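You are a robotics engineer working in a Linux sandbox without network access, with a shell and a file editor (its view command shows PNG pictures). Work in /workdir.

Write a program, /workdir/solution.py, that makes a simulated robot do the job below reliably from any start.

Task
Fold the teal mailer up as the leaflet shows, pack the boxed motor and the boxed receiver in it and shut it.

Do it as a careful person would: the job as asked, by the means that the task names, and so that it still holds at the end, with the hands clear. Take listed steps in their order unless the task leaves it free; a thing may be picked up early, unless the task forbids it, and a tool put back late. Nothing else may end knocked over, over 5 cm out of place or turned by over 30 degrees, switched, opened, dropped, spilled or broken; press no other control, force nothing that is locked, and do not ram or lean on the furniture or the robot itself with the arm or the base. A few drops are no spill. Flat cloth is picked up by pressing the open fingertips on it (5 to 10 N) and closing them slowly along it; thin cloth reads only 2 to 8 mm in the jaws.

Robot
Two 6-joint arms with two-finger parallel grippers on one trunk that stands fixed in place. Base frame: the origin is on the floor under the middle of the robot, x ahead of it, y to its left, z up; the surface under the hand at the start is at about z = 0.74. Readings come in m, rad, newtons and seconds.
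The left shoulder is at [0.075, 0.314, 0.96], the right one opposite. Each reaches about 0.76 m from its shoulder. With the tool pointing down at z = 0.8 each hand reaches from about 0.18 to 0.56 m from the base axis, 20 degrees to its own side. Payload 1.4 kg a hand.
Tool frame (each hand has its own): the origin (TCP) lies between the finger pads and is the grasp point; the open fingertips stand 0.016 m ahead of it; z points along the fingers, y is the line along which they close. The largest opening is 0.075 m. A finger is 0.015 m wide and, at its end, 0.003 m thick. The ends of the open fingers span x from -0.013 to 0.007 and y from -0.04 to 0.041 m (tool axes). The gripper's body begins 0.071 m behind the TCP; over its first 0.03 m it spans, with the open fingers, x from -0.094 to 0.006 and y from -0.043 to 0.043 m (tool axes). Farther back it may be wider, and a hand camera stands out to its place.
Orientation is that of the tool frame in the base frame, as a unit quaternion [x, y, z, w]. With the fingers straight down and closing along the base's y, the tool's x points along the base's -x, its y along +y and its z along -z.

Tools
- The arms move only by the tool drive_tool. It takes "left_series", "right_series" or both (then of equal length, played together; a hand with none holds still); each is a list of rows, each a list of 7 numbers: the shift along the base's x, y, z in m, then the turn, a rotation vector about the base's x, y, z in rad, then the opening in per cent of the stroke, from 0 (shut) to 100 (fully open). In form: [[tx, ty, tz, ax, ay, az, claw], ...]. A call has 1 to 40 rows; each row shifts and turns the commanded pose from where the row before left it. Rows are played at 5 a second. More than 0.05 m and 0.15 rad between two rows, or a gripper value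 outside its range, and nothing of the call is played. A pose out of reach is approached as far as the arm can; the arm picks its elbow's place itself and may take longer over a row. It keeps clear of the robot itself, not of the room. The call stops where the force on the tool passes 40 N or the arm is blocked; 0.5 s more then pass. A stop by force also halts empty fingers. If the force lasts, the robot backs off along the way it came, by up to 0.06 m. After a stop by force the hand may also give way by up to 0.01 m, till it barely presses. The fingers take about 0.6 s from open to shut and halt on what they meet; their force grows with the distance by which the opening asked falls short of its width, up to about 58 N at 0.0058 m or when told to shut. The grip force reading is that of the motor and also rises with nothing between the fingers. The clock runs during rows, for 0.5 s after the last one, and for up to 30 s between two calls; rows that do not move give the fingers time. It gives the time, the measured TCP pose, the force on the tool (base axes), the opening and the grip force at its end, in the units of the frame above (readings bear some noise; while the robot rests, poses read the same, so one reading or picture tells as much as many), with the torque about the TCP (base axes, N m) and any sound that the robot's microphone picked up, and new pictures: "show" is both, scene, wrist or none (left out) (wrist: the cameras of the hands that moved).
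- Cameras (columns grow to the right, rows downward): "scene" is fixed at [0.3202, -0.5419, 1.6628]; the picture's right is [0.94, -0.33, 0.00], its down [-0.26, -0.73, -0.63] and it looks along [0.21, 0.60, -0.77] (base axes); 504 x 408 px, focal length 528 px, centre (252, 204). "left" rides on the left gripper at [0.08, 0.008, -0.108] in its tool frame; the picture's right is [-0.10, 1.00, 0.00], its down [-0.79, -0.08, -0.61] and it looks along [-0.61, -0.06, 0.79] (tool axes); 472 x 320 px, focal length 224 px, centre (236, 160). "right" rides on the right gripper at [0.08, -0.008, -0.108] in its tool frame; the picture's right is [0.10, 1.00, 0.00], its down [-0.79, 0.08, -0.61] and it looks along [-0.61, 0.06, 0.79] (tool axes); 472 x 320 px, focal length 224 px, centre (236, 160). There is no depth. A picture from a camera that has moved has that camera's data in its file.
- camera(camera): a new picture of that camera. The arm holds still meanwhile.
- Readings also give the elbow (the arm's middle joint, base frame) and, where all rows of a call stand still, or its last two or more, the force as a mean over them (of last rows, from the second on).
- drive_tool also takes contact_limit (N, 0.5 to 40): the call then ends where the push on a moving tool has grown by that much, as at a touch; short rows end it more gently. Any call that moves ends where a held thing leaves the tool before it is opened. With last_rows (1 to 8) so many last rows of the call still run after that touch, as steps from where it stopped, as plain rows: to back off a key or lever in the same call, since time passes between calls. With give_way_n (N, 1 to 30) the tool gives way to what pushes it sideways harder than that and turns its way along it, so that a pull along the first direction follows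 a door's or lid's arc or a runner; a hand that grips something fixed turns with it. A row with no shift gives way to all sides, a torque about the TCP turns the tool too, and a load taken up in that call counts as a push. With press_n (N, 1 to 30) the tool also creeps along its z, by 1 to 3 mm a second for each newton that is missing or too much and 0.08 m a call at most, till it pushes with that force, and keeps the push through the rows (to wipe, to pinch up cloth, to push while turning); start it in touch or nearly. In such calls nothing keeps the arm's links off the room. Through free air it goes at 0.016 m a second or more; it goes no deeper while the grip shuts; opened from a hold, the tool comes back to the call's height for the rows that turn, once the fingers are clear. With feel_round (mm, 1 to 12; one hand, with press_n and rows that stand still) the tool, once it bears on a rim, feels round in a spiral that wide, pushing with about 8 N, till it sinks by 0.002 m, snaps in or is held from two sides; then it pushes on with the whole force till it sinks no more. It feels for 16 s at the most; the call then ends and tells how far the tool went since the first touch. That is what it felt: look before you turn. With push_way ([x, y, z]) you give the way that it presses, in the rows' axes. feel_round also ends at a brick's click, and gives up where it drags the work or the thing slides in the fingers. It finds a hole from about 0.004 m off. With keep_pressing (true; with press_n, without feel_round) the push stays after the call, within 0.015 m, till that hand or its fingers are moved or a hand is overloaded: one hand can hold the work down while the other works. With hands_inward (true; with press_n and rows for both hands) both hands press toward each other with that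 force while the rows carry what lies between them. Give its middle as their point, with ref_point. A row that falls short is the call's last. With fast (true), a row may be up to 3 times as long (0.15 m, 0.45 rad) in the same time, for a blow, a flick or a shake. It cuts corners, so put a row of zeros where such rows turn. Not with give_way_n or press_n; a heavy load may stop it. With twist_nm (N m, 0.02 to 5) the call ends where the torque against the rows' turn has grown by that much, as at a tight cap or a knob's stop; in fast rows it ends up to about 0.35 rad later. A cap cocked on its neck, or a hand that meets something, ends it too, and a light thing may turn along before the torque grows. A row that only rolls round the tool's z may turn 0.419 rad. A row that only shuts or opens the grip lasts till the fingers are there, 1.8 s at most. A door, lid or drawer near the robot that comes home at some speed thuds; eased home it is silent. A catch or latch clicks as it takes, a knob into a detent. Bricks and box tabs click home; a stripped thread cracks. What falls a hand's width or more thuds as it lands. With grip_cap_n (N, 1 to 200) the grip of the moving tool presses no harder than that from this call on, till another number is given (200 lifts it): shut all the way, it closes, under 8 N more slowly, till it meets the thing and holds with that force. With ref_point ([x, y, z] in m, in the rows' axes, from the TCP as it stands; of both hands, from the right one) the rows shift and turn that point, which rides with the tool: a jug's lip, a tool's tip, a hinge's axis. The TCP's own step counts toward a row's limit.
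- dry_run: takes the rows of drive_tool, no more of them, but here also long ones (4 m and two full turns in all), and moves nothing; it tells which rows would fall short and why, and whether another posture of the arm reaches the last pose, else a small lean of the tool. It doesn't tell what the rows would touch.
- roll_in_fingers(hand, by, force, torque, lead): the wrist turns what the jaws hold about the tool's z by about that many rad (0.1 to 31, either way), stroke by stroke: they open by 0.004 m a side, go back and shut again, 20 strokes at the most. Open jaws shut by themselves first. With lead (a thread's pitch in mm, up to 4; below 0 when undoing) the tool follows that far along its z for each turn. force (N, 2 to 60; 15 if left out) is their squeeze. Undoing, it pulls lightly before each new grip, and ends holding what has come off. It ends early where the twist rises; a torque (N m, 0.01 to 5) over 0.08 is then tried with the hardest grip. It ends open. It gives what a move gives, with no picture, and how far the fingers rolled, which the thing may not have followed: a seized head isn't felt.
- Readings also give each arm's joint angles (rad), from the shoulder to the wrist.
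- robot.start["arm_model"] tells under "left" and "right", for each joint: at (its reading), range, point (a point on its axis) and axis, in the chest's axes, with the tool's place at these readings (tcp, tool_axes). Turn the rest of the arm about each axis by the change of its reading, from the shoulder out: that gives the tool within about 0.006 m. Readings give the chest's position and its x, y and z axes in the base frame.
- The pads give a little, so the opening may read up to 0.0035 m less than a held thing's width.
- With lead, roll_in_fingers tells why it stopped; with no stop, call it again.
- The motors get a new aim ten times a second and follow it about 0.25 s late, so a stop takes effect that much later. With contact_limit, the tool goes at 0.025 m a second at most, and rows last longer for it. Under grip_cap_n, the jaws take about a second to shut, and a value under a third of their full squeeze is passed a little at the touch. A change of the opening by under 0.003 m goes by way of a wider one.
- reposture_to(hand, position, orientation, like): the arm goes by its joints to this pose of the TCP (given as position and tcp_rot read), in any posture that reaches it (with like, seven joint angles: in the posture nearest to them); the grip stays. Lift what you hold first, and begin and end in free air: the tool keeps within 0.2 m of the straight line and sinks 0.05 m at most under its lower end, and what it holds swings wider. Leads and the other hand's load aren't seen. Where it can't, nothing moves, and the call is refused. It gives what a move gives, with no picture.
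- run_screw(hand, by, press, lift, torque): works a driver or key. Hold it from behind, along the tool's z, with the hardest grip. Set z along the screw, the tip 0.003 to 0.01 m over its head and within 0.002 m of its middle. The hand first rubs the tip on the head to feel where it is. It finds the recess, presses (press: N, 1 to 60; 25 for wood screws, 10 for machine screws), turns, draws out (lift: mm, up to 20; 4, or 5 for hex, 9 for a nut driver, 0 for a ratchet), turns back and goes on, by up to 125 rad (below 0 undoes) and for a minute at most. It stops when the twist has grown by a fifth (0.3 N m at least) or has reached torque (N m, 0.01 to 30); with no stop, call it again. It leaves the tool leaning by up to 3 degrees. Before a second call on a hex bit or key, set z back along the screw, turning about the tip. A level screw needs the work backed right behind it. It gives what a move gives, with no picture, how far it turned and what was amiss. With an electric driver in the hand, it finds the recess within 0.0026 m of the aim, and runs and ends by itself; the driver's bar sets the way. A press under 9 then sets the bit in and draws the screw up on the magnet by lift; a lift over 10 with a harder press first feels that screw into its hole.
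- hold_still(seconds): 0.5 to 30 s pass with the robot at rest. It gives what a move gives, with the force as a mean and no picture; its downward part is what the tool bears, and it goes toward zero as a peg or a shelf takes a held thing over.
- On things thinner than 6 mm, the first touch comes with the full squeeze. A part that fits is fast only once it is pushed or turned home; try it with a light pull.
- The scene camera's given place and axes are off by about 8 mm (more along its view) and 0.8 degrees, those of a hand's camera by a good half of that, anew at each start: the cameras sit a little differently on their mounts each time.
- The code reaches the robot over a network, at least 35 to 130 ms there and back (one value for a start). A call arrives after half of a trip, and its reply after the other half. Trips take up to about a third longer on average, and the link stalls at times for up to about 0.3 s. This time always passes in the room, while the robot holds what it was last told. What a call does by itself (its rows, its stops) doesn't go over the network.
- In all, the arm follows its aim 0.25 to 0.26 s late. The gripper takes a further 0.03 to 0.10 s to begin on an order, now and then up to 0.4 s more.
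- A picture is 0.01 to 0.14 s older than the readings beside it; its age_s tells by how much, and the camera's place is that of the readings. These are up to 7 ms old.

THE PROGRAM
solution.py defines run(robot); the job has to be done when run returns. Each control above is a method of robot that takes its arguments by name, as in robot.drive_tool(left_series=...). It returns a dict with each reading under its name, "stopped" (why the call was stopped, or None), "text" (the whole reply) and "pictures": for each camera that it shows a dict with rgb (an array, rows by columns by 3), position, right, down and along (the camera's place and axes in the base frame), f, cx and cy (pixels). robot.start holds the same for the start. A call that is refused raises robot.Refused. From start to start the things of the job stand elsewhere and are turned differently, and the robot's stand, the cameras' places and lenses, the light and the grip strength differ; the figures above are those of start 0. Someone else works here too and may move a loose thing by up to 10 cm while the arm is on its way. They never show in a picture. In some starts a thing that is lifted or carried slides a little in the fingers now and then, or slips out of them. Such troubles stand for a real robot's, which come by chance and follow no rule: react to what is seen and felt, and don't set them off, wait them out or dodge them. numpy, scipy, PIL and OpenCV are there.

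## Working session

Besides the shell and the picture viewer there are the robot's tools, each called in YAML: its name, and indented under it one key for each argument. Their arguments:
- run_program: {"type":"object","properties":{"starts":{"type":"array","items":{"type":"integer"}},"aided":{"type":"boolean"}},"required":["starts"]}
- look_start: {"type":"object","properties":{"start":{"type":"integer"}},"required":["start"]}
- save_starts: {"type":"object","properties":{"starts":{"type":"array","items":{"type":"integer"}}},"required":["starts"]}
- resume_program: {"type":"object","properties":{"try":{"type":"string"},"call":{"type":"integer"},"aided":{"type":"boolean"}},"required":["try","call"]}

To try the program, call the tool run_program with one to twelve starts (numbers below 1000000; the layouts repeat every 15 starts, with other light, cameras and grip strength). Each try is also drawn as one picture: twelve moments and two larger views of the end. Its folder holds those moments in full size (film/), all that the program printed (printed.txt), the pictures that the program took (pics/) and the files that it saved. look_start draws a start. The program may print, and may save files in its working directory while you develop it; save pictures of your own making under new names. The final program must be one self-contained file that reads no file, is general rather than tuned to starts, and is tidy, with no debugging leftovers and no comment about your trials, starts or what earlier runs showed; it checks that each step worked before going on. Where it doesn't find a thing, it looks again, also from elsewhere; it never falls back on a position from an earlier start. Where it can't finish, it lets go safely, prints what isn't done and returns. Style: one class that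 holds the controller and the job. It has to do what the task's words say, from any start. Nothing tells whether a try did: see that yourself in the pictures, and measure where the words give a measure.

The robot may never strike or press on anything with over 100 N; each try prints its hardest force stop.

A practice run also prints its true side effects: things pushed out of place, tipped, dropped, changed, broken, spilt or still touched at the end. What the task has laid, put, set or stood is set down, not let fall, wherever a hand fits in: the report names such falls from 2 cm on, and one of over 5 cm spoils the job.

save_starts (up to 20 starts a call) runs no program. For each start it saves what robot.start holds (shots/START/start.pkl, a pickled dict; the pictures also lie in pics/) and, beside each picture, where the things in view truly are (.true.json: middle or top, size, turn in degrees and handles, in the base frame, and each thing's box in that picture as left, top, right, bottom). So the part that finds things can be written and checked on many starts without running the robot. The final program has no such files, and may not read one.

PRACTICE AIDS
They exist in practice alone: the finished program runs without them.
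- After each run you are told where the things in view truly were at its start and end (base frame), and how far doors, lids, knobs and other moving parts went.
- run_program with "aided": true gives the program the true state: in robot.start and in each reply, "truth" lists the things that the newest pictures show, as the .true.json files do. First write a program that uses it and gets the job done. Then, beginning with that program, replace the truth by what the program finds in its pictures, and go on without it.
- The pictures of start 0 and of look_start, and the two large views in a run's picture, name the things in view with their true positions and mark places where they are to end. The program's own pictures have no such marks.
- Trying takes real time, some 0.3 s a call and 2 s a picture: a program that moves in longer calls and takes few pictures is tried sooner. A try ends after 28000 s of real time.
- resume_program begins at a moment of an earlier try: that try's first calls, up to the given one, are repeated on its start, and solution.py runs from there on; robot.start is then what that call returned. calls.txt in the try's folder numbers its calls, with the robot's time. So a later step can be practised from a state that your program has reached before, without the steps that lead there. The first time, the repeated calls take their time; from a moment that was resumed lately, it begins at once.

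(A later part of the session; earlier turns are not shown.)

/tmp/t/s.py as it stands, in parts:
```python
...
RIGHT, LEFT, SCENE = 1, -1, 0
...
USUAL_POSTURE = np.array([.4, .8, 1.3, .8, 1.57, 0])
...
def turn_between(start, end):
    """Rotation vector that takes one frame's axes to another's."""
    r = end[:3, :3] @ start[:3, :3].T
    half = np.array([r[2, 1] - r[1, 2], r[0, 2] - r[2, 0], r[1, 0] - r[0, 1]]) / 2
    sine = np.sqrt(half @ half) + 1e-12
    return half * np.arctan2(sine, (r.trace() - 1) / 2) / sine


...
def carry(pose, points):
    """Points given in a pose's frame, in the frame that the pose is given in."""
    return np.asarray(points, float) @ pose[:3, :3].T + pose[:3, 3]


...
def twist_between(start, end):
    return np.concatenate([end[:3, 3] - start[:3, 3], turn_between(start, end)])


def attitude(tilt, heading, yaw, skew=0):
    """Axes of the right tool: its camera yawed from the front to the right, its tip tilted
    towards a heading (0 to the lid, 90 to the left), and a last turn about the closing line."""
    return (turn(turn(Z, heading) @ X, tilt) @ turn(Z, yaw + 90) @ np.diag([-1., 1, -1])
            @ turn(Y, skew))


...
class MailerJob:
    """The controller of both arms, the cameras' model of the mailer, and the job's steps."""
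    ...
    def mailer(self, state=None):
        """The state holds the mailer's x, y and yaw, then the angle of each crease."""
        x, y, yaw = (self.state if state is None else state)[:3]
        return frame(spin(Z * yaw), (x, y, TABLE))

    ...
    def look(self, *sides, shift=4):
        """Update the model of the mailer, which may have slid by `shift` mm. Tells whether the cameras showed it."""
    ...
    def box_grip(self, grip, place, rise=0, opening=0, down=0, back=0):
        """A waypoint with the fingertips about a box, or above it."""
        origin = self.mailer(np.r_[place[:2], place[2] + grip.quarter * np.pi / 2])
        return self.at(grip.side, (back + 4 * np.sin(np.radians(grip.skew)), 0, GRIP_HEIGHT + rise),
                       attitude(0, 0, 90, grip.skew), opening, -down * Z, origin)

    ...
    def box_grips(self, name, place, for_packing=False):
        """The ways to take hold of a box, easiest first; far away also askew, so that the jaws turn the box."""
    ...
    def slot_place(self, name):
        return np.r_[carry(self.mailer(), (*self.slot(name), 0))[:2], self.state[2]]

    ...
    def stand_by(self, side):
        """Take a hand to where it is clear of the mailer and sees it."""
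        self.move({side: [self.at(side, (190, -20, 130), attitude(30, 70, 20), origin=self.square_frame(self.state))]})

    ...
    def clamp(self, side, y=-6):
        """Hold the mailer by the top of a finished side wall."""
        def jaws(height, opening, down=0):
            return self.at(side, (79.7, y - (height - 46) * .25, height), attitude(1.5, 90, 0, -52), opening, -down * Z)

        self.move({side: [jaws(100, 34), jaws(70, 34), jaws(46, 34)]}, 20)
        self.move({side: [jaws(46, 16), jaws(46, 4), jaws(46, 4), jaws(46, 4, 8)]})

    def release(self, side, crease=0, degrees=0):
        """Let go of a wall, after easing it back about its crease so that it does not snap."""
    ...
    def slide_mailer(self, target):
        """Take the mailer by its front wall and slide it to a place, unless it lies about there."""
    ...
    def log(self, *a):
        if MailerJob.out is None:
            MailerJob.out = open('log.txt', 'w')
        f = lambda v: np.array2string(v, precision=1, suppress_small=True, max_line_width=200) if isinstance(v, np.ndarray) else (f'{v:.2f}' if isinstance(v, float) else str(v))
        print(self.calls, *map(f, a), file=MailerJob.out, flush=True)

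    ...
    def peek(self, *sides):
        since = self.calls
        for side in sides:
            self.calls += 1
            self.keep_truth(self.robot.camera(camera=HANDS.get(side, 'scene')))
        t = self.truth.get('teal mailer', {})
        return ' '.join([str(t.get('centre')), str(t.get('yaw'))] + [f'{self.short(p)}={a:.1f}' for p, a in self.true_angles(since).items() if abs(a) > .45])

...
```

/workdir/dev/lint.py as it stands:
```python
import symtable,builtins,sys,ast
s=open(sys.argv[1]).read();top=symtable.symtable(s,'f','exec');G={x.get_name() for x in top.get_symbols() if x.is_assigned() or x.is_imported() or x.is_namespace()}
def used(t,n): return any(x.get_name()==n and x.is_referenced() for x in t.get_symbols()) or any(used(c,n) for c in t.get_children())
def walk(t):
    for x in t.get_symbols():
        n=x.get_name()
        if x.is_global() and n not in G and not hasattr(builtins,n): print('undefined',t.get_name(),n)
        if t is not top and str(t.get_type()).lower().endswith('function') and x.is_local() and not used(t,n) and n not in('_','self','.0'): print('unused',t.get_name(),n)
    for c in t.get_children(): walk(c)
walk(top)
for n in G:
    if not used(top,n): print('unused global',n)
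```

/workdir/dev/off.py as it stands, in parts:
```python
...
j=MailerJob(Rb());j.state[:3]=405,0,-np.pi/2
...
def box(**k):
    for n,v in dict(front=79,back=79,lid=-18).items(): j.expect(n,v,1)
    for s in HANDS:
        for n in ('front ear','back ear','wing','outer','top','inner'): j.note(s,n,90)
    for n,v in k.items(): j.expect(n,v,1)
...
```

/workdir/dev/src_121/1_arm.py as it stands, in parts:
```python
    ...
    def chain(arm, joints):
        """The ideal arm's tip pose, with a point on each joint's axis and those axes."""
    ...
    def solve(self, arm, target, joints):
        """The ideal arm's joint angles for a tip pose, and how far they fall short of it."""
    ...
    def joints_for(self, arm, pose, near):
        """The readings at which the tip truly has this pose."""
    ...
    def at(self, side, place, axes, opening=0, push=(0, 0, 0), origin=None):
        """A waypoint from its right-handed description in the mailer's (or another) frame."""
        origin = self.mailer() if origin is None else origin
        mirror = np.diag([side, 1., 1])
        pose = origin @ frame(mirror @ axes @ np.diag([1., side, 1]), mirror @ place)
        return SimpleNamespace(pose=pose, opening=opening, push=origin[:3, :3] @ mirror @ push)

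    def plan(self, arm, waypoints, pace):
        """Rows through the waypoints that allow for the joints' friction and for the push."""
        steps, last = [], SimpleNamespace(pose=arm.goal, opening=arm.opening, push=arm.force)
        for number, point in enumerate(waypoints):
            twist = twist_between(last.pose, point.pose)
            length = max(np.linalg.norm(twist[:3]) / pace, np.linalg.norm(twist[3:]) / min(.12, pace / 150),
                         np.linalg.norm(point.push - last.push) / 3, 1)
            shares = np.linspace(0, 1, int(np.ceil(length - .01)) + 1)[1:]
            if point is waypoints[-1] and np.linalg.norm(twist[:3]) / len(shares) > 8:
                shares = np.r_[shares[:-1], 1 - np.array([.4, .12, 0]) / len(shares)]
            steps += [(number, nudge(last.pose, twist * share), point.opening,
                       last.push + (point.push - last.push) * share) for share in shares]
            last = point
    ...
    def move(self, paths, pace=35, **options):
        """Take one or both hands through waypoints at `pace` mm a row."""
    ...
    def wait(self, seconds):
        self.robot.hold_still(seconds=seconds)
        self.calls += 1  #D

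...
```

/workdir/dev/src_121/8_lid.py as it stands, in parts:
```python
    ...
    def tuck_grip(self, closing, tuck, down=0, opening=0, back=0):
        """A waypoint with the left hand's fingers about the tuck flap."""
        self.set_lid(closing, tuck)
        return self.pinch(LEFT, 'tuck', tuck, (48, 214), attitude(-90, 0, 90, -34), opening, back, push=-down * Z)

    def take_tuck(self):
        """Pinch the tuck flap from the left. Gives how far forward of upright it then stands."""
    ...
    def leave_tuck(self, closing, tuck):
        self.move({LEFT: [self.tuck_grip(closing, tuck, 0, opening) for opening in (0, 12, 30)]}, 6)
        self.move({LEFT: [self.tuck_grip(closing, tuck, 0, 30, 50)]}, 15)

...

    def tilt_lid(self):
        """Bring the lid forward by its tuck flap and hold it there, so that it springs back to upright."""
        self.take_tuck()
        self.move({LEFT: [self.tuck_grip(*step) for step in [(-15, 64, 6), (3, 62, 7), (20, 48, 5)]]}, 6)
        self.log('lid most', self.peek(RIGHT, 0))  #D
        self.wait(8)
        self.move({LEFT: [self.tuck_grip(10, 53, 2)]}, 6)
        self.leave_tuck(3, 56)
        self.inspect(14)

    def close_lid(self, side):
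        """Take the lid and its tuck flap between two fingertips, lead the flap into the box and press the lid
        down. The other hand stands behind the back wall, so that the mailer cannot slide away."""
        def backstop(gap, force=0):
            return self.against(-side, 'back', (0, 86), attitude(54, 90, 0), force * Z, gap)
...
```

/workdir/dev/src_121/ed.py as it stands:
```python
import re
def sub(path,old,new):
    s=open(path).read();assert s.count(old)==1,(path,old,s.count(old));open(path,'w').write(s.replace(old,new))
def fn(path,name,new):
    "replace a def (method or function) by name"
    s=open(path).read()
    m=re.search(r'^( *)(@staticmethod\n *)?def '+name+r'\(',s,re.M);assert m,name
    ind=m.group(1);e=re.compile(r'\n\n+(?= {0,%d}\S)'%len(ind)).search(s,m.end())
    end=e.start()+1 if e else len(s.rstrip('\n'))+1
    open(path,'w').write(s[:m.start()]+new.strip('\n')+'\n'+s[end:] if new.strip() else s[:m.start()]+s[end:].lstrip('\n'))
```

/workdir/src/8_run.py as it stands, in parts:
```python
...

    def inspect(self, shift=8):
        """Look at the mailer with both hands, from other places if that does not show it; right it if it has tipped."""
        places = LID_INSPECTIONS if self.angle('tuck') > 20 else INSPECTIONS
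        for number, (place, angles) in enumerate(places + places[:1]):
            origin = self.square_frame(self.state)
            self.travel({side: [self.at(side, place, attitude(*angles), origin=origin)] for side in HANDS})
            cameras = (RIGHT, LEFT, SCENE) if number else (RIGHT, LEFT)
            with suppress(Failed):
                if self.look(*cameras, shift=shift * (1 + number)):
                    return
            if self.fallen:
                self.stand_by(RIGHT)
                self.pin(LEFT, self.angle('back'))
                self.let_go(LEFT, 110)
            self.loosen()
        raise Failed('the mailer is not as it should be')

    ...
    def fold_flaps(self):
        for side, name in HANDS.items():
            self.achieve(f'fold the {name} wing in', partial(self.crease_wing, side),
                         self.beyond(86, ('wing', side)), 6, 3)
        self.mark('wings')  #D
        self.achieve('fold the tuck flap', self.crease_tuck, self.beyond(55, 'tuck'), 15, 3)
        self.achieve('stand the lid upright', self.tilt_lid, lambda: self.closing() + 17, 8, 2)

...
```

```bash
cd /workdir/src; python3 - <<'E'
from ed import *
fn('8_lid.py','tilt_lid','''    def tilt_lid(self):
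        """Bring the lid forward by its tuck flap and hold it there, so that it springs back to about upright."""
        self.slide_mailer(self.target)
        self.stand_by(RIGHT)
        self.clamp(RIGHT, -23)
        self.look(LEFT)
        self.take_tuck()
        self.move({LEFT: [self.tuck_grip(-15, 64, 2), self.tuck_grip(7, 60, 5)]}, 6)
        self.log('lid most', self.peek(RIGHT, 0))  #D
        self.wait(8)
        self.leave_tuck(-4, 59)
        self.release(RIGHT)
        self.inspect()
''')
sub('1_arm.py',"""    def plan(self, arm, waypoints, pace):
""","""    def way_between(self, arm, start, end):
        \"\"\"The twist from one pose to another; a large turn goes the way round that the wrist can follow.\"\"\"
        twist = twist_between(start, end)
        angle = np.linalg.norm(twist[3:])
        if angle > 2.2:
            halfway = np.mean([self.solve(arm, pose, USUAL_POSTURE)[0] for pose in (start, end)], 0)
            if turn_between(start, self.chain(arm, halfway)[0]) @ twist[3:] < 0:
                twist[3:] *= 1 - 2 * np.pi / angle
        return twist

    def plan(self, arm, waypoints, pace):
""")
sub('1_arm.py',"twist = twist_between(last.pose, point.pose)","twist = self.way_between(arm, last.pose, point.pose)")
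sub('8_run.py',"def inspect(self, shift=8):","def inspect(self):")
sub('8_run.py',"shift=shift * (1 + number)","shift=8 * (1 + number)")
E
grep -n "inspect([0-9a-z]" *.py | grep -v "def "; cat > /tmp/t/wb.py <<'E'
import sys;sys.path.insert(0,'/workdir/dev')
from off import *
j.state[0]=420;box();rng=np.random.default_rng(0);bad=0;n=0;big=0
j.room_map=None
def setto(arm,p):
    q=j.joints_for(arm,p.pose,USUAL_POSTURE);arm.wanted=q;arm.goal=p.pose;arm.aim=j.chain(arm,q)[0];arm.opening=p.opening
for k in range(160):
    name=('motor','receiver')[k%2];s=(-1,1)[k%2]
    j.boxes={'motor':np.array([400,300,0.]),'receiver':np.array([400,-300,0.])}
    pl=np.array([rng.uniform(300,620),-s*rng.uniform(180,500),rng.uniform(0,np.pi)]) if k>1 else np.array([496,-446.*s,np.radians(91)]);j.boxes[name]=pl
    gs=j.box_grips(name,pl,True);g0=j.box_grips(name,pl)
    if not gs: continue
    g=gs[0];arm=j.arms[s];n+=1;sq=SimpleNamespace(**{**vars(g),'quarter':0});beside=np.r_[carry(j.mailer(), s*190*X)[:2], j.state[2]]
    home=j.at(s,(190,-20,130),attitude(30,70,20));setto(arm,home)
    W=[j.box_grip(g0[0],pl,110,75,back=5-g0[0].skew),j.box_grip(g,pl,90),j.box_grip(g,pl,50),j.box_grip(g,pl,70),j.box_grip(sq,beside,85),j.box_grip(sq,j.slot_place(name),85)]
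    for i,w in enumerate(W):
        big+=np.linalg.norm(turn_between(arm.goal,w.pose))>2.2
        try: rows,after=j.plan(arm,[w],35);vars(arm).update(vars(after))
        except Failed as e: bad+=1;print(name,pl,vars(g),i,e,MailerJob.unreach[2:]);break
print(n,big,bad)
E
time python3 /tmp/t/wb.py
```

```text
157 42 0
real	0m13.534s
user	0m13.488s
sys	0m0.090s
```

```bash
cd /workdir/src; OUT=/tmp/t/final.py ./mk.py final; python3 ../dev/lint.py /tmp/t/final.py | grep -v unused; awk 'length>120{print FILENAME": "FNR": "length}' /tmp/t/final.py; ./mk.py
```

```text
(no output)
```

run_program:
  starts: [210,139,148,149,151,152,153,154]
  aided: true

```text
start 210: the program ran to its end; ended at 1024 s after 506 calls; force stops 0; side effects: none; picture: runs/123_start210/film.png
truly, at the start (base frame, m): teal mailer middle [0.445, 0.081, 0.741], turned -65.0 degrees; boxed motor middle [0.509, 0.268, 0.75], turned 137.0 degrees; teal mailer inside top [0.449, 0.082, 0.743], turned -65.0 degrees; boxed receiver middle [0.626, -0.143, 0.748], turned 17.0 degrees; red thumb nut middle [0.366, -0.403, 0.747], turned -90.0 degrees; red thumb nut middle [0.366, -0.455, 0.747], turned -90.0 degrees; guard post middle [0.44, -0.415, 0.784], turned -90.0 degrees; guard post middle [0.44, -0.46, 0.784], turned -90.0 degrees; guard post middle [0.44, -0.505, 0.784], turned -90.0 degrees; brass spacer block middle [0.366, -0.535, 0.746], turned -87.0 degrees; pink drone battery middle [0.37, 0.52, 0.753], turned -93.0 degrees; stubby aerial middle [0.368, 0.61, 0.761], turned -90.0 degrees; purple thumb nut middle [0.368, 0.663, 0.748], turned -90.0 degrees; load cell middle [0.366, -0.696, 0.753], turned -90.0 degrees; yellow push-on propeller middle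 [0.498, 0.508, 0.748], turned -39.0 degrees; guard ring middle [0.584, -0.467, 0.748], turned 0.0 degrees
truly, at the end (base frame, m): teal mailer right wall top middle [0.43, -0.089, 0.799], turned to 86.0 degrees (shut 90.0, open 0.0); teal mailer left wall top middle [0.405, 0.069, 0.799], turned to 87.1 degrees (shut 90.0, open 0.0); teal mailer right lid wing middle [0.432, -0.081, 0.779], turned to 88.8 degrees (shut 90.0, open 0.0); teal mailer right outer wall middle [0.431, -0.092, 0.77], turned to 89.5 degrees (shut 90.0, open 0.0); teal mailer left lid wing middle [0.409, 0.06, 0.779], turned to 93.9 degrees (shut 90.0, open 0.0); teal mailer left outer wall middle [0.405, 0.073, 0.77], turned to 89.5 degrees (shut 90.0, open 0.0); teal mailer lid middle [0.42, -0.01, 0.8], turned to 89.4 degrees (shut 90.0, open 0.0); teal mailer back wall middle [0.462, -0.003, 0.77], turned to 89.1 degrees (shut 90.0, open 0.0); teal mailer tuck flap middle [0.378, -0.016, 0.776], turned to 90.2 degrees (shut 90.0, open 0.0); teal mailer front wall middle [0.374, -0.017, 0.77], turned to 91.3 degrees (shut 90.0, open 0.0); guard post middle [0.44, -0.415, 0.784], turned -90.0 degrees; red thumb nut middle [0.366, -0.403, 0.747], turned -90.0 degrees; guard post middle [0.44, -0.46, 0.784], turned -90.0 degrees; red thumb nut middle [0.366, -0.455, 0.747], turned -90.0 degrees; leaflet middle [0.829, -0.096, 0.873], turned -82.0 degrees; guard ring middle [0.584, -0.467, 0.748], turned 0.0 degrees
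truly, parts that move: teal mailer left front ear turns from 90 (shut) to 0 (open) degrees: 0 at the start, -6.6 to 157.4 on the way, 89.4 at the end; teal mailer left inner wall turns from 90 (shut) to 0 (open) degrees: -0 at the start, -0 to 111.4 on the way, 92.2 at the end; teal mailer left wall top turns from 90 (shut) to 0 (open) degrees: -0 at the start, -0 to 89.2 on the way, 87.1 at the end; teal mailer left outer wall turns from 90 (shut) to 0 (open) degrees: 0 at the start, 0 to 91.3 on the way, 89.5 at the end; teal mailer front wall turns from 90 (shut) to 0 (open) degrees: -0 at the start, -0 to 138 on the way, 91.3 at the end; teal mailer left back ear turns from 90 (shut) to 0 (open) degrees: 0 at the start, 0 to 145 on the way, 89.3 at the end; teal mailer right front ear turns from 90 (shut) to 0 (open) degrees: -0 at the start, -6.6 to 162.1 on the way, 89.4 at the end; teal mailer back wall turns from 90 (shut) to 0 (open) degrees: -0 at the start, -0 to 98.2 on the way, 89.1 at the end
The mailer is folded, packed and shut.

start 139: the program ran to its end; ended at 1047 s after 528 calls; force stops 0; side effects: none; picture: runs/123_start139/film.png
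truly, at the start (base frame, m): teal mailer middle [0.492, -0.094, 0.741], turned -33.0 degrees; boxed motor middle [0.445, 0.208, 0.75], turned -13.0 degrees; teal mailer inside top [0.494, -0.091, 0.743], turned -33.0 degrees; boxed receiver middle [0.5, -0.455, 0.748], turned -90.0 degrees; red thumb nut middle [0.366, -0.553, 0.747], turned -90.0 degrees; red thumb nut middle [0.366, -0.605, 0.747], turned -90.0 degrees; teal mailer left inner wall middle [0.346, 0.002, 0.741], turned to -0.0 degrees (shut 90.0, open 0.0); guard post middle [0.44, -0.565, 0.784], turned -90.0 degrees; guard post middle [0.44, -0.61, 0.784], turned -90.0 degrees; teal mailer left wall top middle [0.372, -0.015, 0.741], turned to -0.0 degrees (shut 90.0, open 0.0); brass spacer block middle [0.366, -0.685, 0.746], turned -87.0 degrees; guard post middle [0.44, -0.655, 0.784], turned -90.0 degrees; teal mailer left outer wall middle [0.398, -0.032, 0.741], turned to -0.0 degrees (shut 90.0, open 0.0); teal mailer left back ear middle [0.449, 0.02, 0.741], turned to 0.0 degrees (shut 90.0, open 0.0); teal mailer left front ear middle [0.37, -0.099, 0.741], turned to -0.0 degrees (shut 90.0, open 0.0); teal mailer left lid wing middle [0.494, 0.077, 0.741], turned to 0.0 degrees (shut 90.0, open 0.0)
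truly, at the end (base frame, m): teal mailer right wall top middle [0.426, -0.087, 0.799], turned to 85.6 degrees (shut 90.0, open 0.0); teal mailer left wall top middle [0.4, 0.071, 0.799], turned to 86.8 degrees (shut 90.0, open 0.0); teal mailer right outer wall middle [0.427, -0.09, 0.77], turned to 89.5 degrees (shut 90.0, open 0.0); teal mailer right lid wing middle [0.428, -0.078, 0.777], turned to 92.7 degrees (shut 90.0, open 0.0); teal mailer right inner wall middle [0.426, -0.083, 0.771], turned to 93.7 degrees (shut 90.0, open 0.0); teal mailer left lid wing middle [0.405, 0.062, 0.777], turned to 95.2 degrees (shut 90.0, open 0.0); teal mailer left outer wall middle [0.399, 0.074, 0.77], turned to 89.5 degrees (shut 90.0, open 0.0); teal mailer left inner wall middle [0.4, 0.067, 0.771], turned to 92.5 degrees (shut 90.0, open 0.0); teal mailer lid middle [0.415, -0.008, 0.797], turned to 92.5 degrees (shut 90.0, open 0.0); teal mailer back wall middle [0.457, -0.001, 0.77], turned to 89.1 degrees (shut 90.0, open 0.0); teal mailer front wall middle [0.37, -0.015, 0.77], turned to 91.3 degrees (shut 90.0, open 0.0); pink drone battery middle [0.37, 0.37, 0.753], turned -93.0 degrees; stubby aerial middle [0.368, 0.46, 0.761], turned -90.0 degrees; leaflet middle [0.837, -0.11, 0.873], turned -90.0 degrees; red push-on propeller middle [0.498, 0.483, 0.748], turned -70.0 degrees; guard post middle [0.44, -0.565, 0.784], turned -90.0 degrees
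truly, parts that move: teal mailer left inner wall turns from 90 (shut) to 0 (open) degrees: -0 at the start, -0 to 113.1 on the way, 92.5 at the end; teal mailer left wall top turns from 90 (shut) to 0 (open) degrees: -0 at the start, -0 to 89 on the way, 86.8 at the end; teal mailer left outer wall turns from 90 (shut) to 0 (open) degrees: -0 at the start, -0 to 91.6 on the way, 89.5 at the end; teal mailer left back ear turns from 90 (shut) to 0 (open) degrees: 0 at the start, 0 to 145.2 on the way, 89.3 at the end; teal mailer left front ear turns from 90 (shut) to 0 (open) degrees: -0 at the start, -4.3 to 157 on the way, 89.3 at the end; teal mailer left lid wing turns from 90 (shut) to 0 (open) degrees: 0 at the start, 0 to 160.1 on the way, 95.2 at the end; teal mailer front wall turns from 90 (shut) to 0 (open) degrees: 0 at the start, 0 to 136.8 on the way, 91.3 at the end; teal mailer right front ear turns from 90 (shut) to 0 (open) degrees: -0 at the start, -4.3 to 159.8 on the way, 89.3 at the end
The mailer is folded, packed and shut.

start 148: the program ran to its end; ended at 1141 s after 620 calls; force stops 0; side effects: none; picture: runs/123_start148/film.png
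truly, at the start (base frame, m): teal mailer middle [0.468, -0.016, 0.741], turned 103.0 degrees; boxed motor middle [0.307, 0.187, 0.75], turned -104.0 degrees; teal mailer inside top [0.464, -0.017, 0.743], turned 103.0 degrees; boxed receiver middle [0.389, -0.21, 0.748], turned -70.0 degrees; teal mailer right lid wing middle [0.307, 0.042, 0.741], turned to 0.0 degrees (shut 90.0, open 0.0); teal mailer left lid wing middle [0.348, -0.138, 0.741], turned to 0.0 degrees (shut 90.0, open 0.0); teal mailer right back ear middle [0.376, 0.065, 0.741], turned to 0.0 degrees (shut 90.0, open 0.0); teal mailer left back ear middle [0.421, -0.128, 0.741], turned to 0.0 degrees (shut 90.0, open 0.0); teal mailer right wall top middle [0.436, 0.124, 0.741], turned to -0.0 degrees (shut 90.0, open 0.0); teal mailer right outer wall middle [0.443, 0.093, 0.741], turned to -0.0 degrees (shut 90.0, open 0.0); teal mailer right inner wall middle [0.429, 0.154, 0.741], turned to -0.0 degrees (shut 90.0, open 0.0); teal mailer lid middle [0.327, -0.048, 0.741], turned to -0.0 degrees (shut 90.0, open 0.0); teal mailer back wall middle [0.397, -0.032, 0.741], turned to -0.0 degrees (shut 90.0, open 0.0); teal mailer tuck flap middle [0.261, -0.063, 0.741], turned to -0.0 degrees (shut 90.0, open 0.0); teal mailer left wall top middle [0.5, -0.156, 0.741], turned to -0.0 degrees (shut 90.0, open 0.0); teal mailer left inner wall middle [0.507, -0.186, 0.741], turned to -0.0 degrees (shut 90.0, open 0.0)
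truly, at the end (base frame, m): teal mailer right wall top middle [0.422, -0.077, 0.799], turned to 88.8 degrees (shut 90.0, open 0.0); teal mailer left wall top middle [0.399, 0.082, 0.799], turned to 89.6 degrees (shut 90.0, open 0.0); teal mailer right lid wing middle [0.424, -0.069, 0.779], turned to 88.8 degrees (shut 90.0, open 0.0); teal mailer right outer wall middle [0.423, -0.08, 0.77], turned to 89.5 degrees (shut 90.0, open 0.0); teal mailer left lid wing middle [0.403, 0.074, 0.779], turned to 89.1 degrees (shut 90.0, open 0.0); teal mailer left outer wall middle [0.399, 0.085, 0.77], turned to 89.5 degrees (shut 90.0, open 0.0); teal mailer lid middle [0.413, 0.003, 0.799], turned to 90.1 degrees (shut 90.0, open 0.0); teal mailer back wall middle [0.455, 0.009, 0.77], turned to 89.1 degrees (shut 90.0, open 0.0); teal mailer front wall middle [0.367, -0.004, 0.77], turned to 91.3 degrees (shut 90.0, open 0.0); leaflet middle [0.713, -0.031, 0.873], turned -96.0 degrees; yellow push-on propeller middle [0.524, 0.412, 0.748], turned -8.0 degrees; yellow push-on propeller middle [0.398, 0.408, 0.748], turned -39.0 degrees; pink drone battery middle [0.27, 0.42, 0.753], turned -93.0 degrees; guard post middle [0.34, -0.515, 0.784], turned -90.0 degrees; red push-on propeller middle [0.523, 0.545, 0.748], turned 23.0 degrees; stubby aerial middle [0.268, 0.51, 0.761], turned -90.0 degrees
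truly, parts that move: teal mailer right lid wing turns from 90 (shut) to 0 (open) degrees: 0 at the start, 0 to 147.9 on the way, 88.8 at the end; teal mailer left lid wing turns from 90 (shut) to 0 (open) degrees: 0 at the start, 0 to 150.2 on the way, 89.1 at the end; teal mailer right back ear turns from 90 (shut) to 0 (open) degrees: 0 at the start, 0 to 148 on the way, 89.2 at the end; teal mailer left back ear turns from 90 (shut) to 0 (open) degrees: 0 at the start, 0 to 150.4 on the way, 89.3 at the end; teal mailer right wall top turns from 90 (shut) to 0 (open) degrees: -0 at the start, -0 to 92.2 on the way, 88.8 at the end; teal mailer right outer wall turns from 90 (shut) to 0 (open) degrees: -0 at the start, -0.1 to 90.6 on the way, 89.5 at the end; teal mailer right inner wall turns from 90 (shut) to 0 (open) degrees: -0 at the start, -0 to 111.4 on the way, 90.4 at the end; teal mailer lid turns from 90 (shut) to 0 (open) degrees: -0 at the start, -40.9 to 101.9 on the way, 90.1 at the end
The mailer is folded, packed and shut.

start 149: the program ran to its end; ended at 997 s after 501 calls; force stops 0; side effects: none; picture: runs/123_start149/film.png
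truly, at the start (base frame, m): teal mailer middle [0.452, -0.05, 0.741], turned -70.0 degrees; boxed motor middle [0.419, 0.248, 0.75], turned 100.0 degrees; teal mailer inside top [0.456, -0.049, 0.743], turned -70.0 degrees; boxed receiver middle [0.444, -0.355, 0.748], turned 108.0 degrees; red thumb nut middle [0.366, -0.555, 0.747], turned -90.0 degrees; red thumb nut middle [0.366, -0.503, 0.747], turned -90.0 degrees; guard post middle [0.44, -0.56, 0.784], turned -90.0 degrees; teal mailer left front ear middle [0.351, 0.018, 0.741], turned to -0.0 degrees (shut 90.0, open 0.0); teal mailer left inner wall middle [0.391, 0.114, 0.741], turned to -0.0 degrees (shut 90.0, open 0.0); teal mailer left wall top middle [0.402, 0.085, 0.741], turned to -0.0 degrees (shut 90.0, open 0.0); guard post middle [0.44, -0.515, 0.784], turned -90.0 degrees; guard post middle [0.44, -0.605, 0.784], turned -90.0 degrees; brass spacer block middle [0.366, -0.635, 0.746], turned -87.0 degrees; teal mailer left outer wall middle [0.413, 0.055, 0.741], turned to -0.0 degrees (shut 90.0, open 0.0); teal mailer left back ear middle [0.485, 0.068, 0.741], turned to 0.0 degrees (shut 90.0, open 0.0); teal mailer front wall middle [0.384, -0.075, 0.741], turned to 0.0 degrees (shut 90.0, open 0.0)
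truly, at the end (base frame, m): teal mailer right wall top middle [0.413, -0.081, 0.799], turned to 85.5 degrees (shut 90.0, open 0.0); teal mailer left wall top middle [0.395, 0.079, 0.799], turned to 87.6 degrees (shut 90.0, open 0.0); teal mailer right outer wall middle [0.414, -0.084, 0.77], turned to 89.5 degrees (shut 90.0, open 0.0); teal mailer right lid wing middle [0.416, -0.071, 0.776], turned to 92.6 degrees (shut 90.0, open 0.0); teal mailer right inner wall middle [0.413, -0.077, 0.771], turned to 93.8 degrees (shut 90.0, open 0.0); teal mailer left lid wing middle [0.4, 0.071, 0.776], turned to 88.9 degrees (shut 90.0, open 0.0); teal mailer left outer wall middle [0.395, 0.082, 0.77], turned to 89.5 degrees (shut 90.0, open 0.0); teal mailer left inner wall middle [0.395, 0.075, 0.771], turned to 91.7 degrees (shut 90.0, open 0.0); teal mailer lid middle [0.407, -0.001, 0.797], turned to 93.4 degrees (shut 90.0, open 0.0); teal mailer back wall middle [0.449, 0.004, 0.77], turned to 89.2 degrees (shut 90.0, open 0.0); teal mailer front wall middle [0.361, -0.006, 0.77], turned to 91.3 degrees (shut 90.0, open 0.0); yellow push-on propeller middle [0.498, 0.408, 0.748], turned -39.0 degrees; pink drone battery middle [0.37, 0.42, 0.753], turned -93.0 degrees; yellow push-on propeller middle [0.624, 0.412, 0.748], turned -8.0 degrees; guard post middle [0.44, -0.515, 0.784], turned -90.0 degrees; leaflet middle [0.844, -0.039, 0.873], turned -93.0 degrees
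truly, parts that move: teal mailer left front ear turns from 90 (shut) to 0 (open) degrees: -0 at the start, -4.9 to 155.2 on the way, 89.4 at the end; teal mailer left inner wall turns from 90 (shut) to 0 (open) degrees: -0 at the start, -0 to 111.3 on the way, 91.7 at the end; teal mailer left wall top turns from 90 (shut) to 0 (open) degrees: -0 at the start, -0 to 89.6 on the way, 87.6 at the end; teal mailer left outer wall turns from 90 (shut) to 0 (open) degrees: -0 at the start, -0 to 91.1 on the way, 89.5 at the end; teal mailer left back ear turns from 90 (shut) to 0 (open) degrees: 0 at the start, 0 to 149.1 on the way, 89.3 at the end; teal mailer front wall turns from 90 (shut) to 0 (open) degrees: 0 at the start, 0 to 137.1 on the way, 91.3 at the end; teal mailer right front ear turns from 90 (shut) to 0 (open) degrees: -0 at the start, -4.9 to 165.9 on the way, 89.4 at the end; teal mailer right outer wall turns from 90 (shut) to 0 (open) degrees: -0 at the start, -0.1 to 90.5 on the way, 89.5 at the end
The mailer is folded, packed and shut.

start 151: the program ran to its end; ended at 1014 s after 510 calls; force stops 0; side effects: none; picture: runs/123_start151/film.png
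truly, at the start (base frame, m): teal mailer middle [0.394, -0.004, 0.741], turned -110.0 degrees; boxed motor middle [0.531, 0.111, 0.75], turned 156.0 degrees; teal mailer inside top [0.398, -0.006, 0.743], turned -110.0 degrees; boxed receiver middle [0.397, -0.266, 0.748], turned -132.0 degrees; stubby aerial middle [0.318, 0.51, 0.761], turned -90.0 degrees; pink drone battery middle [0.32, 0.42, 0.753], turned -93.0 degrees; purple thumb nut middle [0.318, 0.563, 0.748], turned -90.0 degrees; red push-on propeller middle [0.448, 0.533, 0.748], turned -70.0 degrees; red thumb nut middle [0.316, -0.503, 0.747], turned -90.0 degrees; yellow push-on propeller middle [0.448, 0.408, 0.748], turned -39.0 degrees; guard post middle [0.39, -0.515, 0.784], turned -90.0 degrees; red thumb nut middle [0.316, -0.555, 0.747], turned -90.0 degrees; guard post middle [0.39, -0.605, 0.784], turned -90.0 degrees; brass spacer block middle [0.316, -0.635, 0.746], turned -87.0 degrees; red push-on propeller middle [0.573, 0.545, 0.748], turned 23.0 degrees; yellow push-on propeller middle [0.574, 0.412, 0.748], turned -8.0 degrees
truly, at the end (base frame, m): teal mailer right wall top middle [0.426, -0.088, 0.799], turned to 87.3 degrees (shut 90.0, open 0.0); teal mailer left wall top middle [0.409, 0.071, 0.799], turned to 87.8 degrees (shut 90.0, open 0.0); teal mailer right outer wall middle [0.426, -0.092, 0.77], turned to 89.5 degrees (shut 90.0, open 0.0); teal mailer right lid wing middle [0.429, -0.08, 0.776], turned to 88.9 degrees (shut 90.0, open 0.0); teal mailer right inner wall middle [0.425, -0.084, 0.771], turned to 92.0 degrees (shut 90.0, open 0.0); teal mailer left lid wing middle [0.413, 0.064, 0.776], turned to 88.9 degrees (shut 90.0, open 0.0); teal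 mailer left outer wall middle [0.408, 0.075, 0.77], turned to 89.5 degrees (shut 90.0, open 0.0); teal mailer left inner wall middle [0.409, 0.068, 0.771], turned to 91.5 degrees (shut 90.0, open 0.0); teal mailer lid middle [0.42, -0.008, 0.796], turned to 93.5 degrees (shut 90.0, open 0.0); teal mailer back wall middle [0.462, -0.004, 0.77], turned to 89.3 degrees (shut 90.0, open 0.0); teal mailer front wall middle [0.374, -0.013, 0.77], turned to 91.3 degrees (shut 90.0, open 0.0); yellow push-on propeller middle [0.448, 0.408, 0.748], turned -39.0 degrees; leaflet middle [0.761, -0.017, 0.873], turned -98.0 degrees; yellow push-on propeller middle [0.574, 0.412, 0.748], turned -8.0 degrees; pink drone battery middle [0.32, 0.42, 0.753], turned -93.0 degrees; guard post middle [0.39, -0.515, 0.784], turned -90.0 degrees
truly, parts that move: teal mailer right inner wall turns from 90 (shut) to 0 (open) degrees: -0 at the start, -0 to 108.8 on the way, 92 at the end; teal mailer right wall top turns from 90 (shut) to 0 (open) degrees: -0 at the start, -0 to 90.4 on the way, 87.3 at the end; teal mailer right outer wall turns from 90 (shut) to 0 (open) degrees: -0 at the start, -0 to 90.5 on the way, 89.5 at the end; teal mailer left front ear turns from 90 (shut) to 0 (open) degrees: -0 at the start, -6 to 159.2 on the way, 89.3 at the end; teal mailer right front ear turns from 90 (shut) to 0 (open) degrees: -0 at the start, -6 to 152.8 on the way, 89.4 at the end; teal mailer right back ear turns from 90 (shut) to 0 (open) degrees: 0 at the start, 0 to 141.4 on the way, 89.3 at the end; teal mailer left inner wall turns from 90 (shut) to 0 (open) degrees: -0 at the start, -0 to 105.6 on the way, 91.5 at the end; teal mailer left wall top turns from 90 (shut) to 0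 (open) degrees: -0 at the start, -0 to 89.7 on the way, 87.8 at the end
The mailer is folded, packed and shut.

start 152: the program ran to its end; ended at 1035 s after 518 calls; force stops 0; side effects: none; picture: runs/123_start152/film.png
truly, at the start (base frame, m): teal mailer middle [0.474, 0.051, 0.741], turned -51.0 degrees; boxed motor middle [0.395, 0.311, 0.75], turned 159.0 degrees; teal mailer inside top [0.477, 0.054, 0.743], turned -51.0 degrees; boxed receiver middle [0.536, -0.211, 0.748], turned 97.0 degrees; teal mailer left inner wall middle [0.364, 0.187, 0.741], turned to -0.0 degrees (shut 90.0, open 0.0); red thumb nut middle [0.416, -0.405, 0.747], turned -90.0 degrees; teal mailer left wall top middle [0.384, 0.163, 0.741], turned to -0.0 degrees (shut 90.0, open 0.0); brass spacer block middle [0.416, -0.485, 0.746], turned -87.0 degrees; teal mailer left outer wall middle [0.404, 0.138, 0.741], turned to -0.0 degrees (shut 90.0, open 0.0); red thumb nut middle [0.416, -0.353, 0.747], turned -90.0 degrees; teal mailer left front ear middle [0.356, 0.083, 0.741], turned to -0.0 degrees (shut 90.0, open 0.0); guard post middle [0.49, -0.455, 0.784], turned -90.0 degrees; guard post middle [0.49, -0.41, 0.784], turned -90.0 degrees; teal mailer left back ear middle [0.467, 0.173, 0.741], turned to 0.0 degrees (shut 90.0, open 0.0); guard post middle [0.49, -0.365, 0.784], turned -90.0 degrees; teal mailer left lid wing middle [0.528, 0.214, 0.741], turned to 0.0 degrees (shut 90.0, open 0.0)
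truly, at the end (base frame, m): teal mailer right wall top middle [0.419, -0.08, 0.799], turned to 84.8 degrees (shut 90.0, open 0.0); teal mailer left wall top middle [0.379, 0.075, 0.799], turned to 85.6 degrees (shut 90.0, open 0.0); teal mailer right lid wing middle [0.418, -0.071, 0.781], turned to 91.7 degrees (shut 90.0, open 0.0); teal mailer right outer wall middle [0.42, -0.083, 0.77], turned to 89.5 degrees (shut 90.0, open 0.0); teal mailer left lid wing middle [0.383, 0.067, 0.781], turned to 92.9 degrees (shut 90.0, open 0.0); teal mailer left outer wall middle [0.379, 0.079, 0.77], turned to 89.5 degrees (shut 90.0, open 0.0); teal mailer lid middle [0.402, -0.002, 0.802], turned to 86.8 degrees (shut 90.0, open 0.0); teal mailer back wall middle [0.443, 0.009, 0.77], turned to 89.1 degrees (shut 90.0, open 0.0); teal mailer tuck flap middle [0.36, -0.012, 0.78], turned to 92.7 degrees (shut 90.0, open 0.0); teal mailer front wall middle [0.357, -0.013, 0.77], turned to 91.3 degrees (shut 90.0, open 0.0); guard post middle [0.49, -0.365, 0.784], turned -90.0 degrees; red thumb nut middle [0.416, -0.353, 0.747], turned -90.0 degrees; guard post middle [0.49, -0.41, 0.784], turned -90.0 degrees; red thumb nut middle [0.416, -0.405, 0.747], turned -90.0 degrees; guard ring middle [0.634, -0.417, 0.748], turned 0.0 degrees; brass spacer block middle [0.416, -0.485, 0.746], turned -87.0 degrees
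truly, parts that move: teal mailer left inner wall turns from 90 (shut) to 0 (open) degrees: -0 at the start, -0 to 111.9 on the way, 93.6 at the end; teal mailer left wall top turns from 90 (shut) to 0 (open) degrees: -0 at the start, -0 to 88.7 on the way, 85.6 at the end; teal mailer left outer wall turns from 90 (shut) to 0 (open) degrees: -0 at the start, -0 to 91.7 on the way, 89.5 at the end; teal mailer left front ear turns from 90 (shut) to 0 (open) degrees: -0 at the start, -4.9 to 159.6 on the way, 89.4 at the end; teal mailer left back ear turns from 90 (shut) to 0 (open) degrees: 0 at the start, 0 to 149.4 on the way, 89.3 at the end; teal mailer left lid wing turns from 90 (shut) to 0 (open) degrees: 0 at the start, 0 to 156 on the way, 92.9 at the end; teal mailer right front ear turns from 90 (shut) to 0 (open) degrees: -0 at the start, -4.9 to 159.5 on the way, 89.4 at the end; teal mailer front wall turns from 90 (shut) to 0 (open) degrees: 0 at the start, 0 to 137.1 on the way, 91.3 at the end
The mailer is folded, packed and shut.

start 153: the program ran to its end; ended at 1428 s after 781 calls; force stops 1, the hardest at 40 N; side effects: none; picture: runs/123_start153/film.png
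truly, at the start (base frame, m): teal mailer middle [0.452, -0.034, 0.741], turned -96.0 degrees; boxed motor middle [0.39, 0.242, 0.75], turned 45.0 degrees; teal mailer inside top [0.456, -0.034, 0.743], turned -96.0 degrees; boxed receiver middle [0.404, -0.3, 0.748], turned 23.0 degrees; pink drone battery middle [0.37, 0.42, 0.753], turned -93.0 degrees; stubby aerial middle [0.368, 0.51, 0.761], turned -90.0 degrees; purple thumb nut middle [0.368, 0.563, 0.748], turned -90.0 degrees; yellow push-on propeller middle [0.498, 0.408, 0.748], turned -39.0 degrees; teal mailer right front ear middle [0.371, -0.125, 0.741], turned to -0.0 degrees (shut 90.0, open 0.0); red push-on propeller middle [0.498, 0.533, 0.748], turned -70.0 degrees; teal mailer front wall middle [0.379, -0.026, 0.741], turned to 0.0 degrees (shut 90.0, open 0.0); teal mailer right outer wall middle [0.441, -0.145, 0.741], turned to -0.0 degrees (shut 90.0, open 0.0); teal mailer right wall top middle [0.437, -0.177, 0.741], turned to -0.0 degrees (shut 90.0, open 0.0); teal mailer right inner wall middle [0.434, -0.208, 0.741], turned to -0.0 degrees (shut 90.0, open 0.0); teal mailer left front ear middle [0.39, 0.072, 0.741], turned to -0.0 degrees (shut 90.0, open 0.0); top plate middle [0.368, 0.725, 0.746], turned -88.0 degrees
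truly, at the end (base frame, m): teal mailer middle [0.395, 0.0, 0.741], turned -99.0 degrees; boxed motor middle [0.407, 0.035, 0.753], turned -101.0 degrees; teal mailer inside top [0.399, 0.0, 0.743], turned -99.0 degrees; boxed receiver middle [0.396, -0.037, 0.751], turned 79.0 degrees; teal mailer left lid wing middle [0.435, 0.088, 0.825], turned to -1.7 degrees (shut 90.0, open 0.0); teal mailer right lid wing middle [0.396, -0.071, 0.809], turned to 93.8 degrees (shut 90.0, open 0.0); teal mailer left wall top middle [0.408, 0.08, 0.799], turned to 80.8 degrees (shut 90.0, open 0.0); teal mailer right wall top middle [0.383, -0.079, 0.799], turned to 79.1 degrees (shut 90.0, open 0.0); teal mailer right back ear middle [0.415, -0.084, 0.772], turned to 89.2 degrees (shut 90.0, open 0.0); teal mailer left back ear middle [0.44, 0.074, 0.772], turned to 89.2 degrees (shut 90.0, open 0.0); teal mailer left outer wall middle [0.408, 0.083, 0.77], turned to 89.4 degrees (shut 90.0, open 0.0); teal mailer lid middle [0.42, -0.004, 0.825], turned to 63.3 degrees (shut 90.0, open 0.0); teal mailer right outer wall middle [0.382, -0.082, 0.77], turned to 89.4 degrees (shut 90.0, open 0.0); teal mailer left front ear middle [0.376, 0.084, 0.772], turned to 89.2 degrees (shut 90.0, open 0.0); teal mailer tuck flap middle [0.368, 0.005, 0.838], turned to 75.6 degrees (shut 90.0, open 0.0); teal mailer right front ear middle [0.351, -0.074, 0.772], turned to 89.2 degrees (shut 90.0, open 0.0)
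truly, parts that move: teal mailer right front ear turns from 90 (shut) to 0 (open) degrees: -0 at the start, -4.1 to 156.4 on the way, 89.2 at the end; teal mailer front wall turns from 90 (shut) to 0 (open) degrees: 0 at the start, 0 to 136.7 on the way, 76.5 at the end; teal mailer right outer wall turns from 90 (shut) to 0 (open) degrees: -0 at the start, -0.1 to 90.4 on the way, 89.4 at the end; teal mailer right wall top turns from 90 (shut) to 0 (open) degrees: -0 at the start, -0 to 86.4 on the way, 79.1 at the end; teal mailer right inner wall turns from 90 (shut) to 0 (open) degrees: -0 at the start, -0 to 110.5 on the way, 100 at the end; teal mailer left front ear turns from 90 (shut) to 0 (open) degrees: -0 at the start, -4.1 to 156.5 on the way, 89.2 at the end; teal mailer left inner wall turns from 90 (shut) to 0 (open) degrees: -0 at the start, -0 to 111 on the way, 98.3 at the end; teal mailer left wall top turns from 90 (shut) to 0 (open) degrees: -0 at the start, -0 to 82.3 on the way, 80.8 at the end
While trying to lock the left wall: an arm was stopped on its way.
The lid does not go in: a hand is held up.
The lid does not go in: a hand is held up.
Stopped: could not tuck the lid in. Not done: shut the lid; square the mailer

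start 154: the program ran to its end; ended at 1038 s after 505 calls; force stops 0; side effects: none; picture: runs/123_start154/film.png
truly, at the start (base frame, m): teal mailer middle [0.492, -0.094, 0.741], turned -33.0 degrees; boxed motor middle [0.445, 0.208, 0.75], turned -13.0 degrees; teal mailer inside top [0.494, -0.091, 0.743], turned -33.0 degrees; boxed receiver middle [0.5, -0.455, 0.748], turned -89.0 degrees; stubby aerial middle [0.368, 0.46, 0.761], turned -90.0 degrees; pink drone battery middle [0.37, 0.37, 0.753], turned -93.0 degrees; purple thumb nut middle [0.368, 0.513, 0.748], turned -90.0 degrees; red thumb nut middle [0.366, -0.553, 0.747], turned -90.0 degrees; red thumb nut middle [0.366, -0.605, 0.747], turned -90.0 degrees; yellow push-on propeller middle [0.498, 0.358, 0.748], turned -39.0 degrees; red push-on propeller middle [0.498, 0.483, 0.748], turned -70.0 degrees; guard post middle [0.44, -0.565, 0.784], turned -90.0 degrees; guard post middle [0.44, -0.61, 0.784], turned -90.0 degrees; brass spacer block middle [0.366, -0.685, 0.746], turned -87.0 degrees; guard post middle [0.44, -0.655, 0.784], turned -90.0 degrees; top plate middle [0.368, 0.675, 0.746], turned -88.0 degrees
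truly, at the end (base frame, m): teal mailer right wall top middle [0.431, -0.081, 0.799], turned to 87.1 degrees (shut 90.0, open 0.0); teal mailer left wall top middle [0.41, 0.078, 0.799], turned to 88.1 degrees (shut 90.0, open 0.0); teal mailer right outer wall middle [0.432, -0.085, 0.77], turned to 89.5 degrees (shut 90.0, open 0.0); teal mailer right lid wing middle [0.434, -0.072, 0.776], turned to 92.8 degrees (shut 90.0, open 0.0); teal mailer right inner wall middle [0.431, -0.078, 0.771], turned to 92.2 degrees (shut 90.0, open 0.0); teal mailer left lid wing middle [0.415, 0.07, 0.776], turned to 88.9 degrees (shut 90.0, open 0.0); teal mailer left outer wall middle [0.41, 0.081, 0.77], turned to 89.5 degrees (shut 90.0, open 0.0); teal mailer left inner wall middle [0.411, 0.074, 0.771], turned to 91.1 degrees (shut 90.0, open 0.0); teal mailer lid middle [0.423, -0.002, 0.796], turned to 93.4 degrees (shut 90.0, open 0.0); teal mailer back wall middle [0.465, 0.004, 0.77], turned to 89.2 degrees (shut 90.0, open 0.0); teal mailer front wall middle [0.377, -0.008, 0.77], turned to 91.3 degrees (shut 90.0, open 0.0); yellow push-on propeller middle [0.498, 0.358, 0.748], turned -39.0 degrees; pink drone battery middle [0.37, 0.37, 0.753], turned -93.0 degrees; yellow push-on propeller middle [0.624, 0.362, 0.748], turned -8.0 degrees; leaflet middle [0.837, -0.11, 0.873], turned -90.0 degrees; stubby aerial middle [0.368, 0.46, 0.761], turned -90.0 degrees
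truly, parts that move: teal mailer left front ear turns from 90 (shut) to 0 (open) degrees: -0 at the start, -7.2 to 154.7 on the way, 89.4 at the end; teal mailer front wall turns from 90 (shut) to 0 (open) degrees: 0 at the start, 0 to 138.2 on the way, 91.3 at the end; teal mailer left outer wall turns from 90 (shut) to 0 (open) degrees: -0 at the start, -0 to 91.5 on the way, 89.5 at the end; teal mailer left wall top turns from 90 (shut) to 0 (open) degrees: -0 at the start, -0 to 89.8 on the way, 88.1 at the end; teal mailer left inner wall turns from 90 (shut) to 0 (open) degrees: -0 at the start, -0 to 110.9 on the way, 91.1 at the end; teal mailer left lid wing turns from 90 (shut) to 0 (open) degrees: 0 at the start, 0 to 148.6 on the way, 88.9 at the end; teal mailer right front ear turns from 90 (shut) to 0 (open) degrees: -0 at the start, -7.2 to 156.9 on the way, 89.3 at the end; teal mailer left back ear turns from 90 (shut) to 0 (open) degrees: 0 at the start, 0 to 147.6 on the way, 89.3 at the end
The mailer is folded, packed and shut.
```

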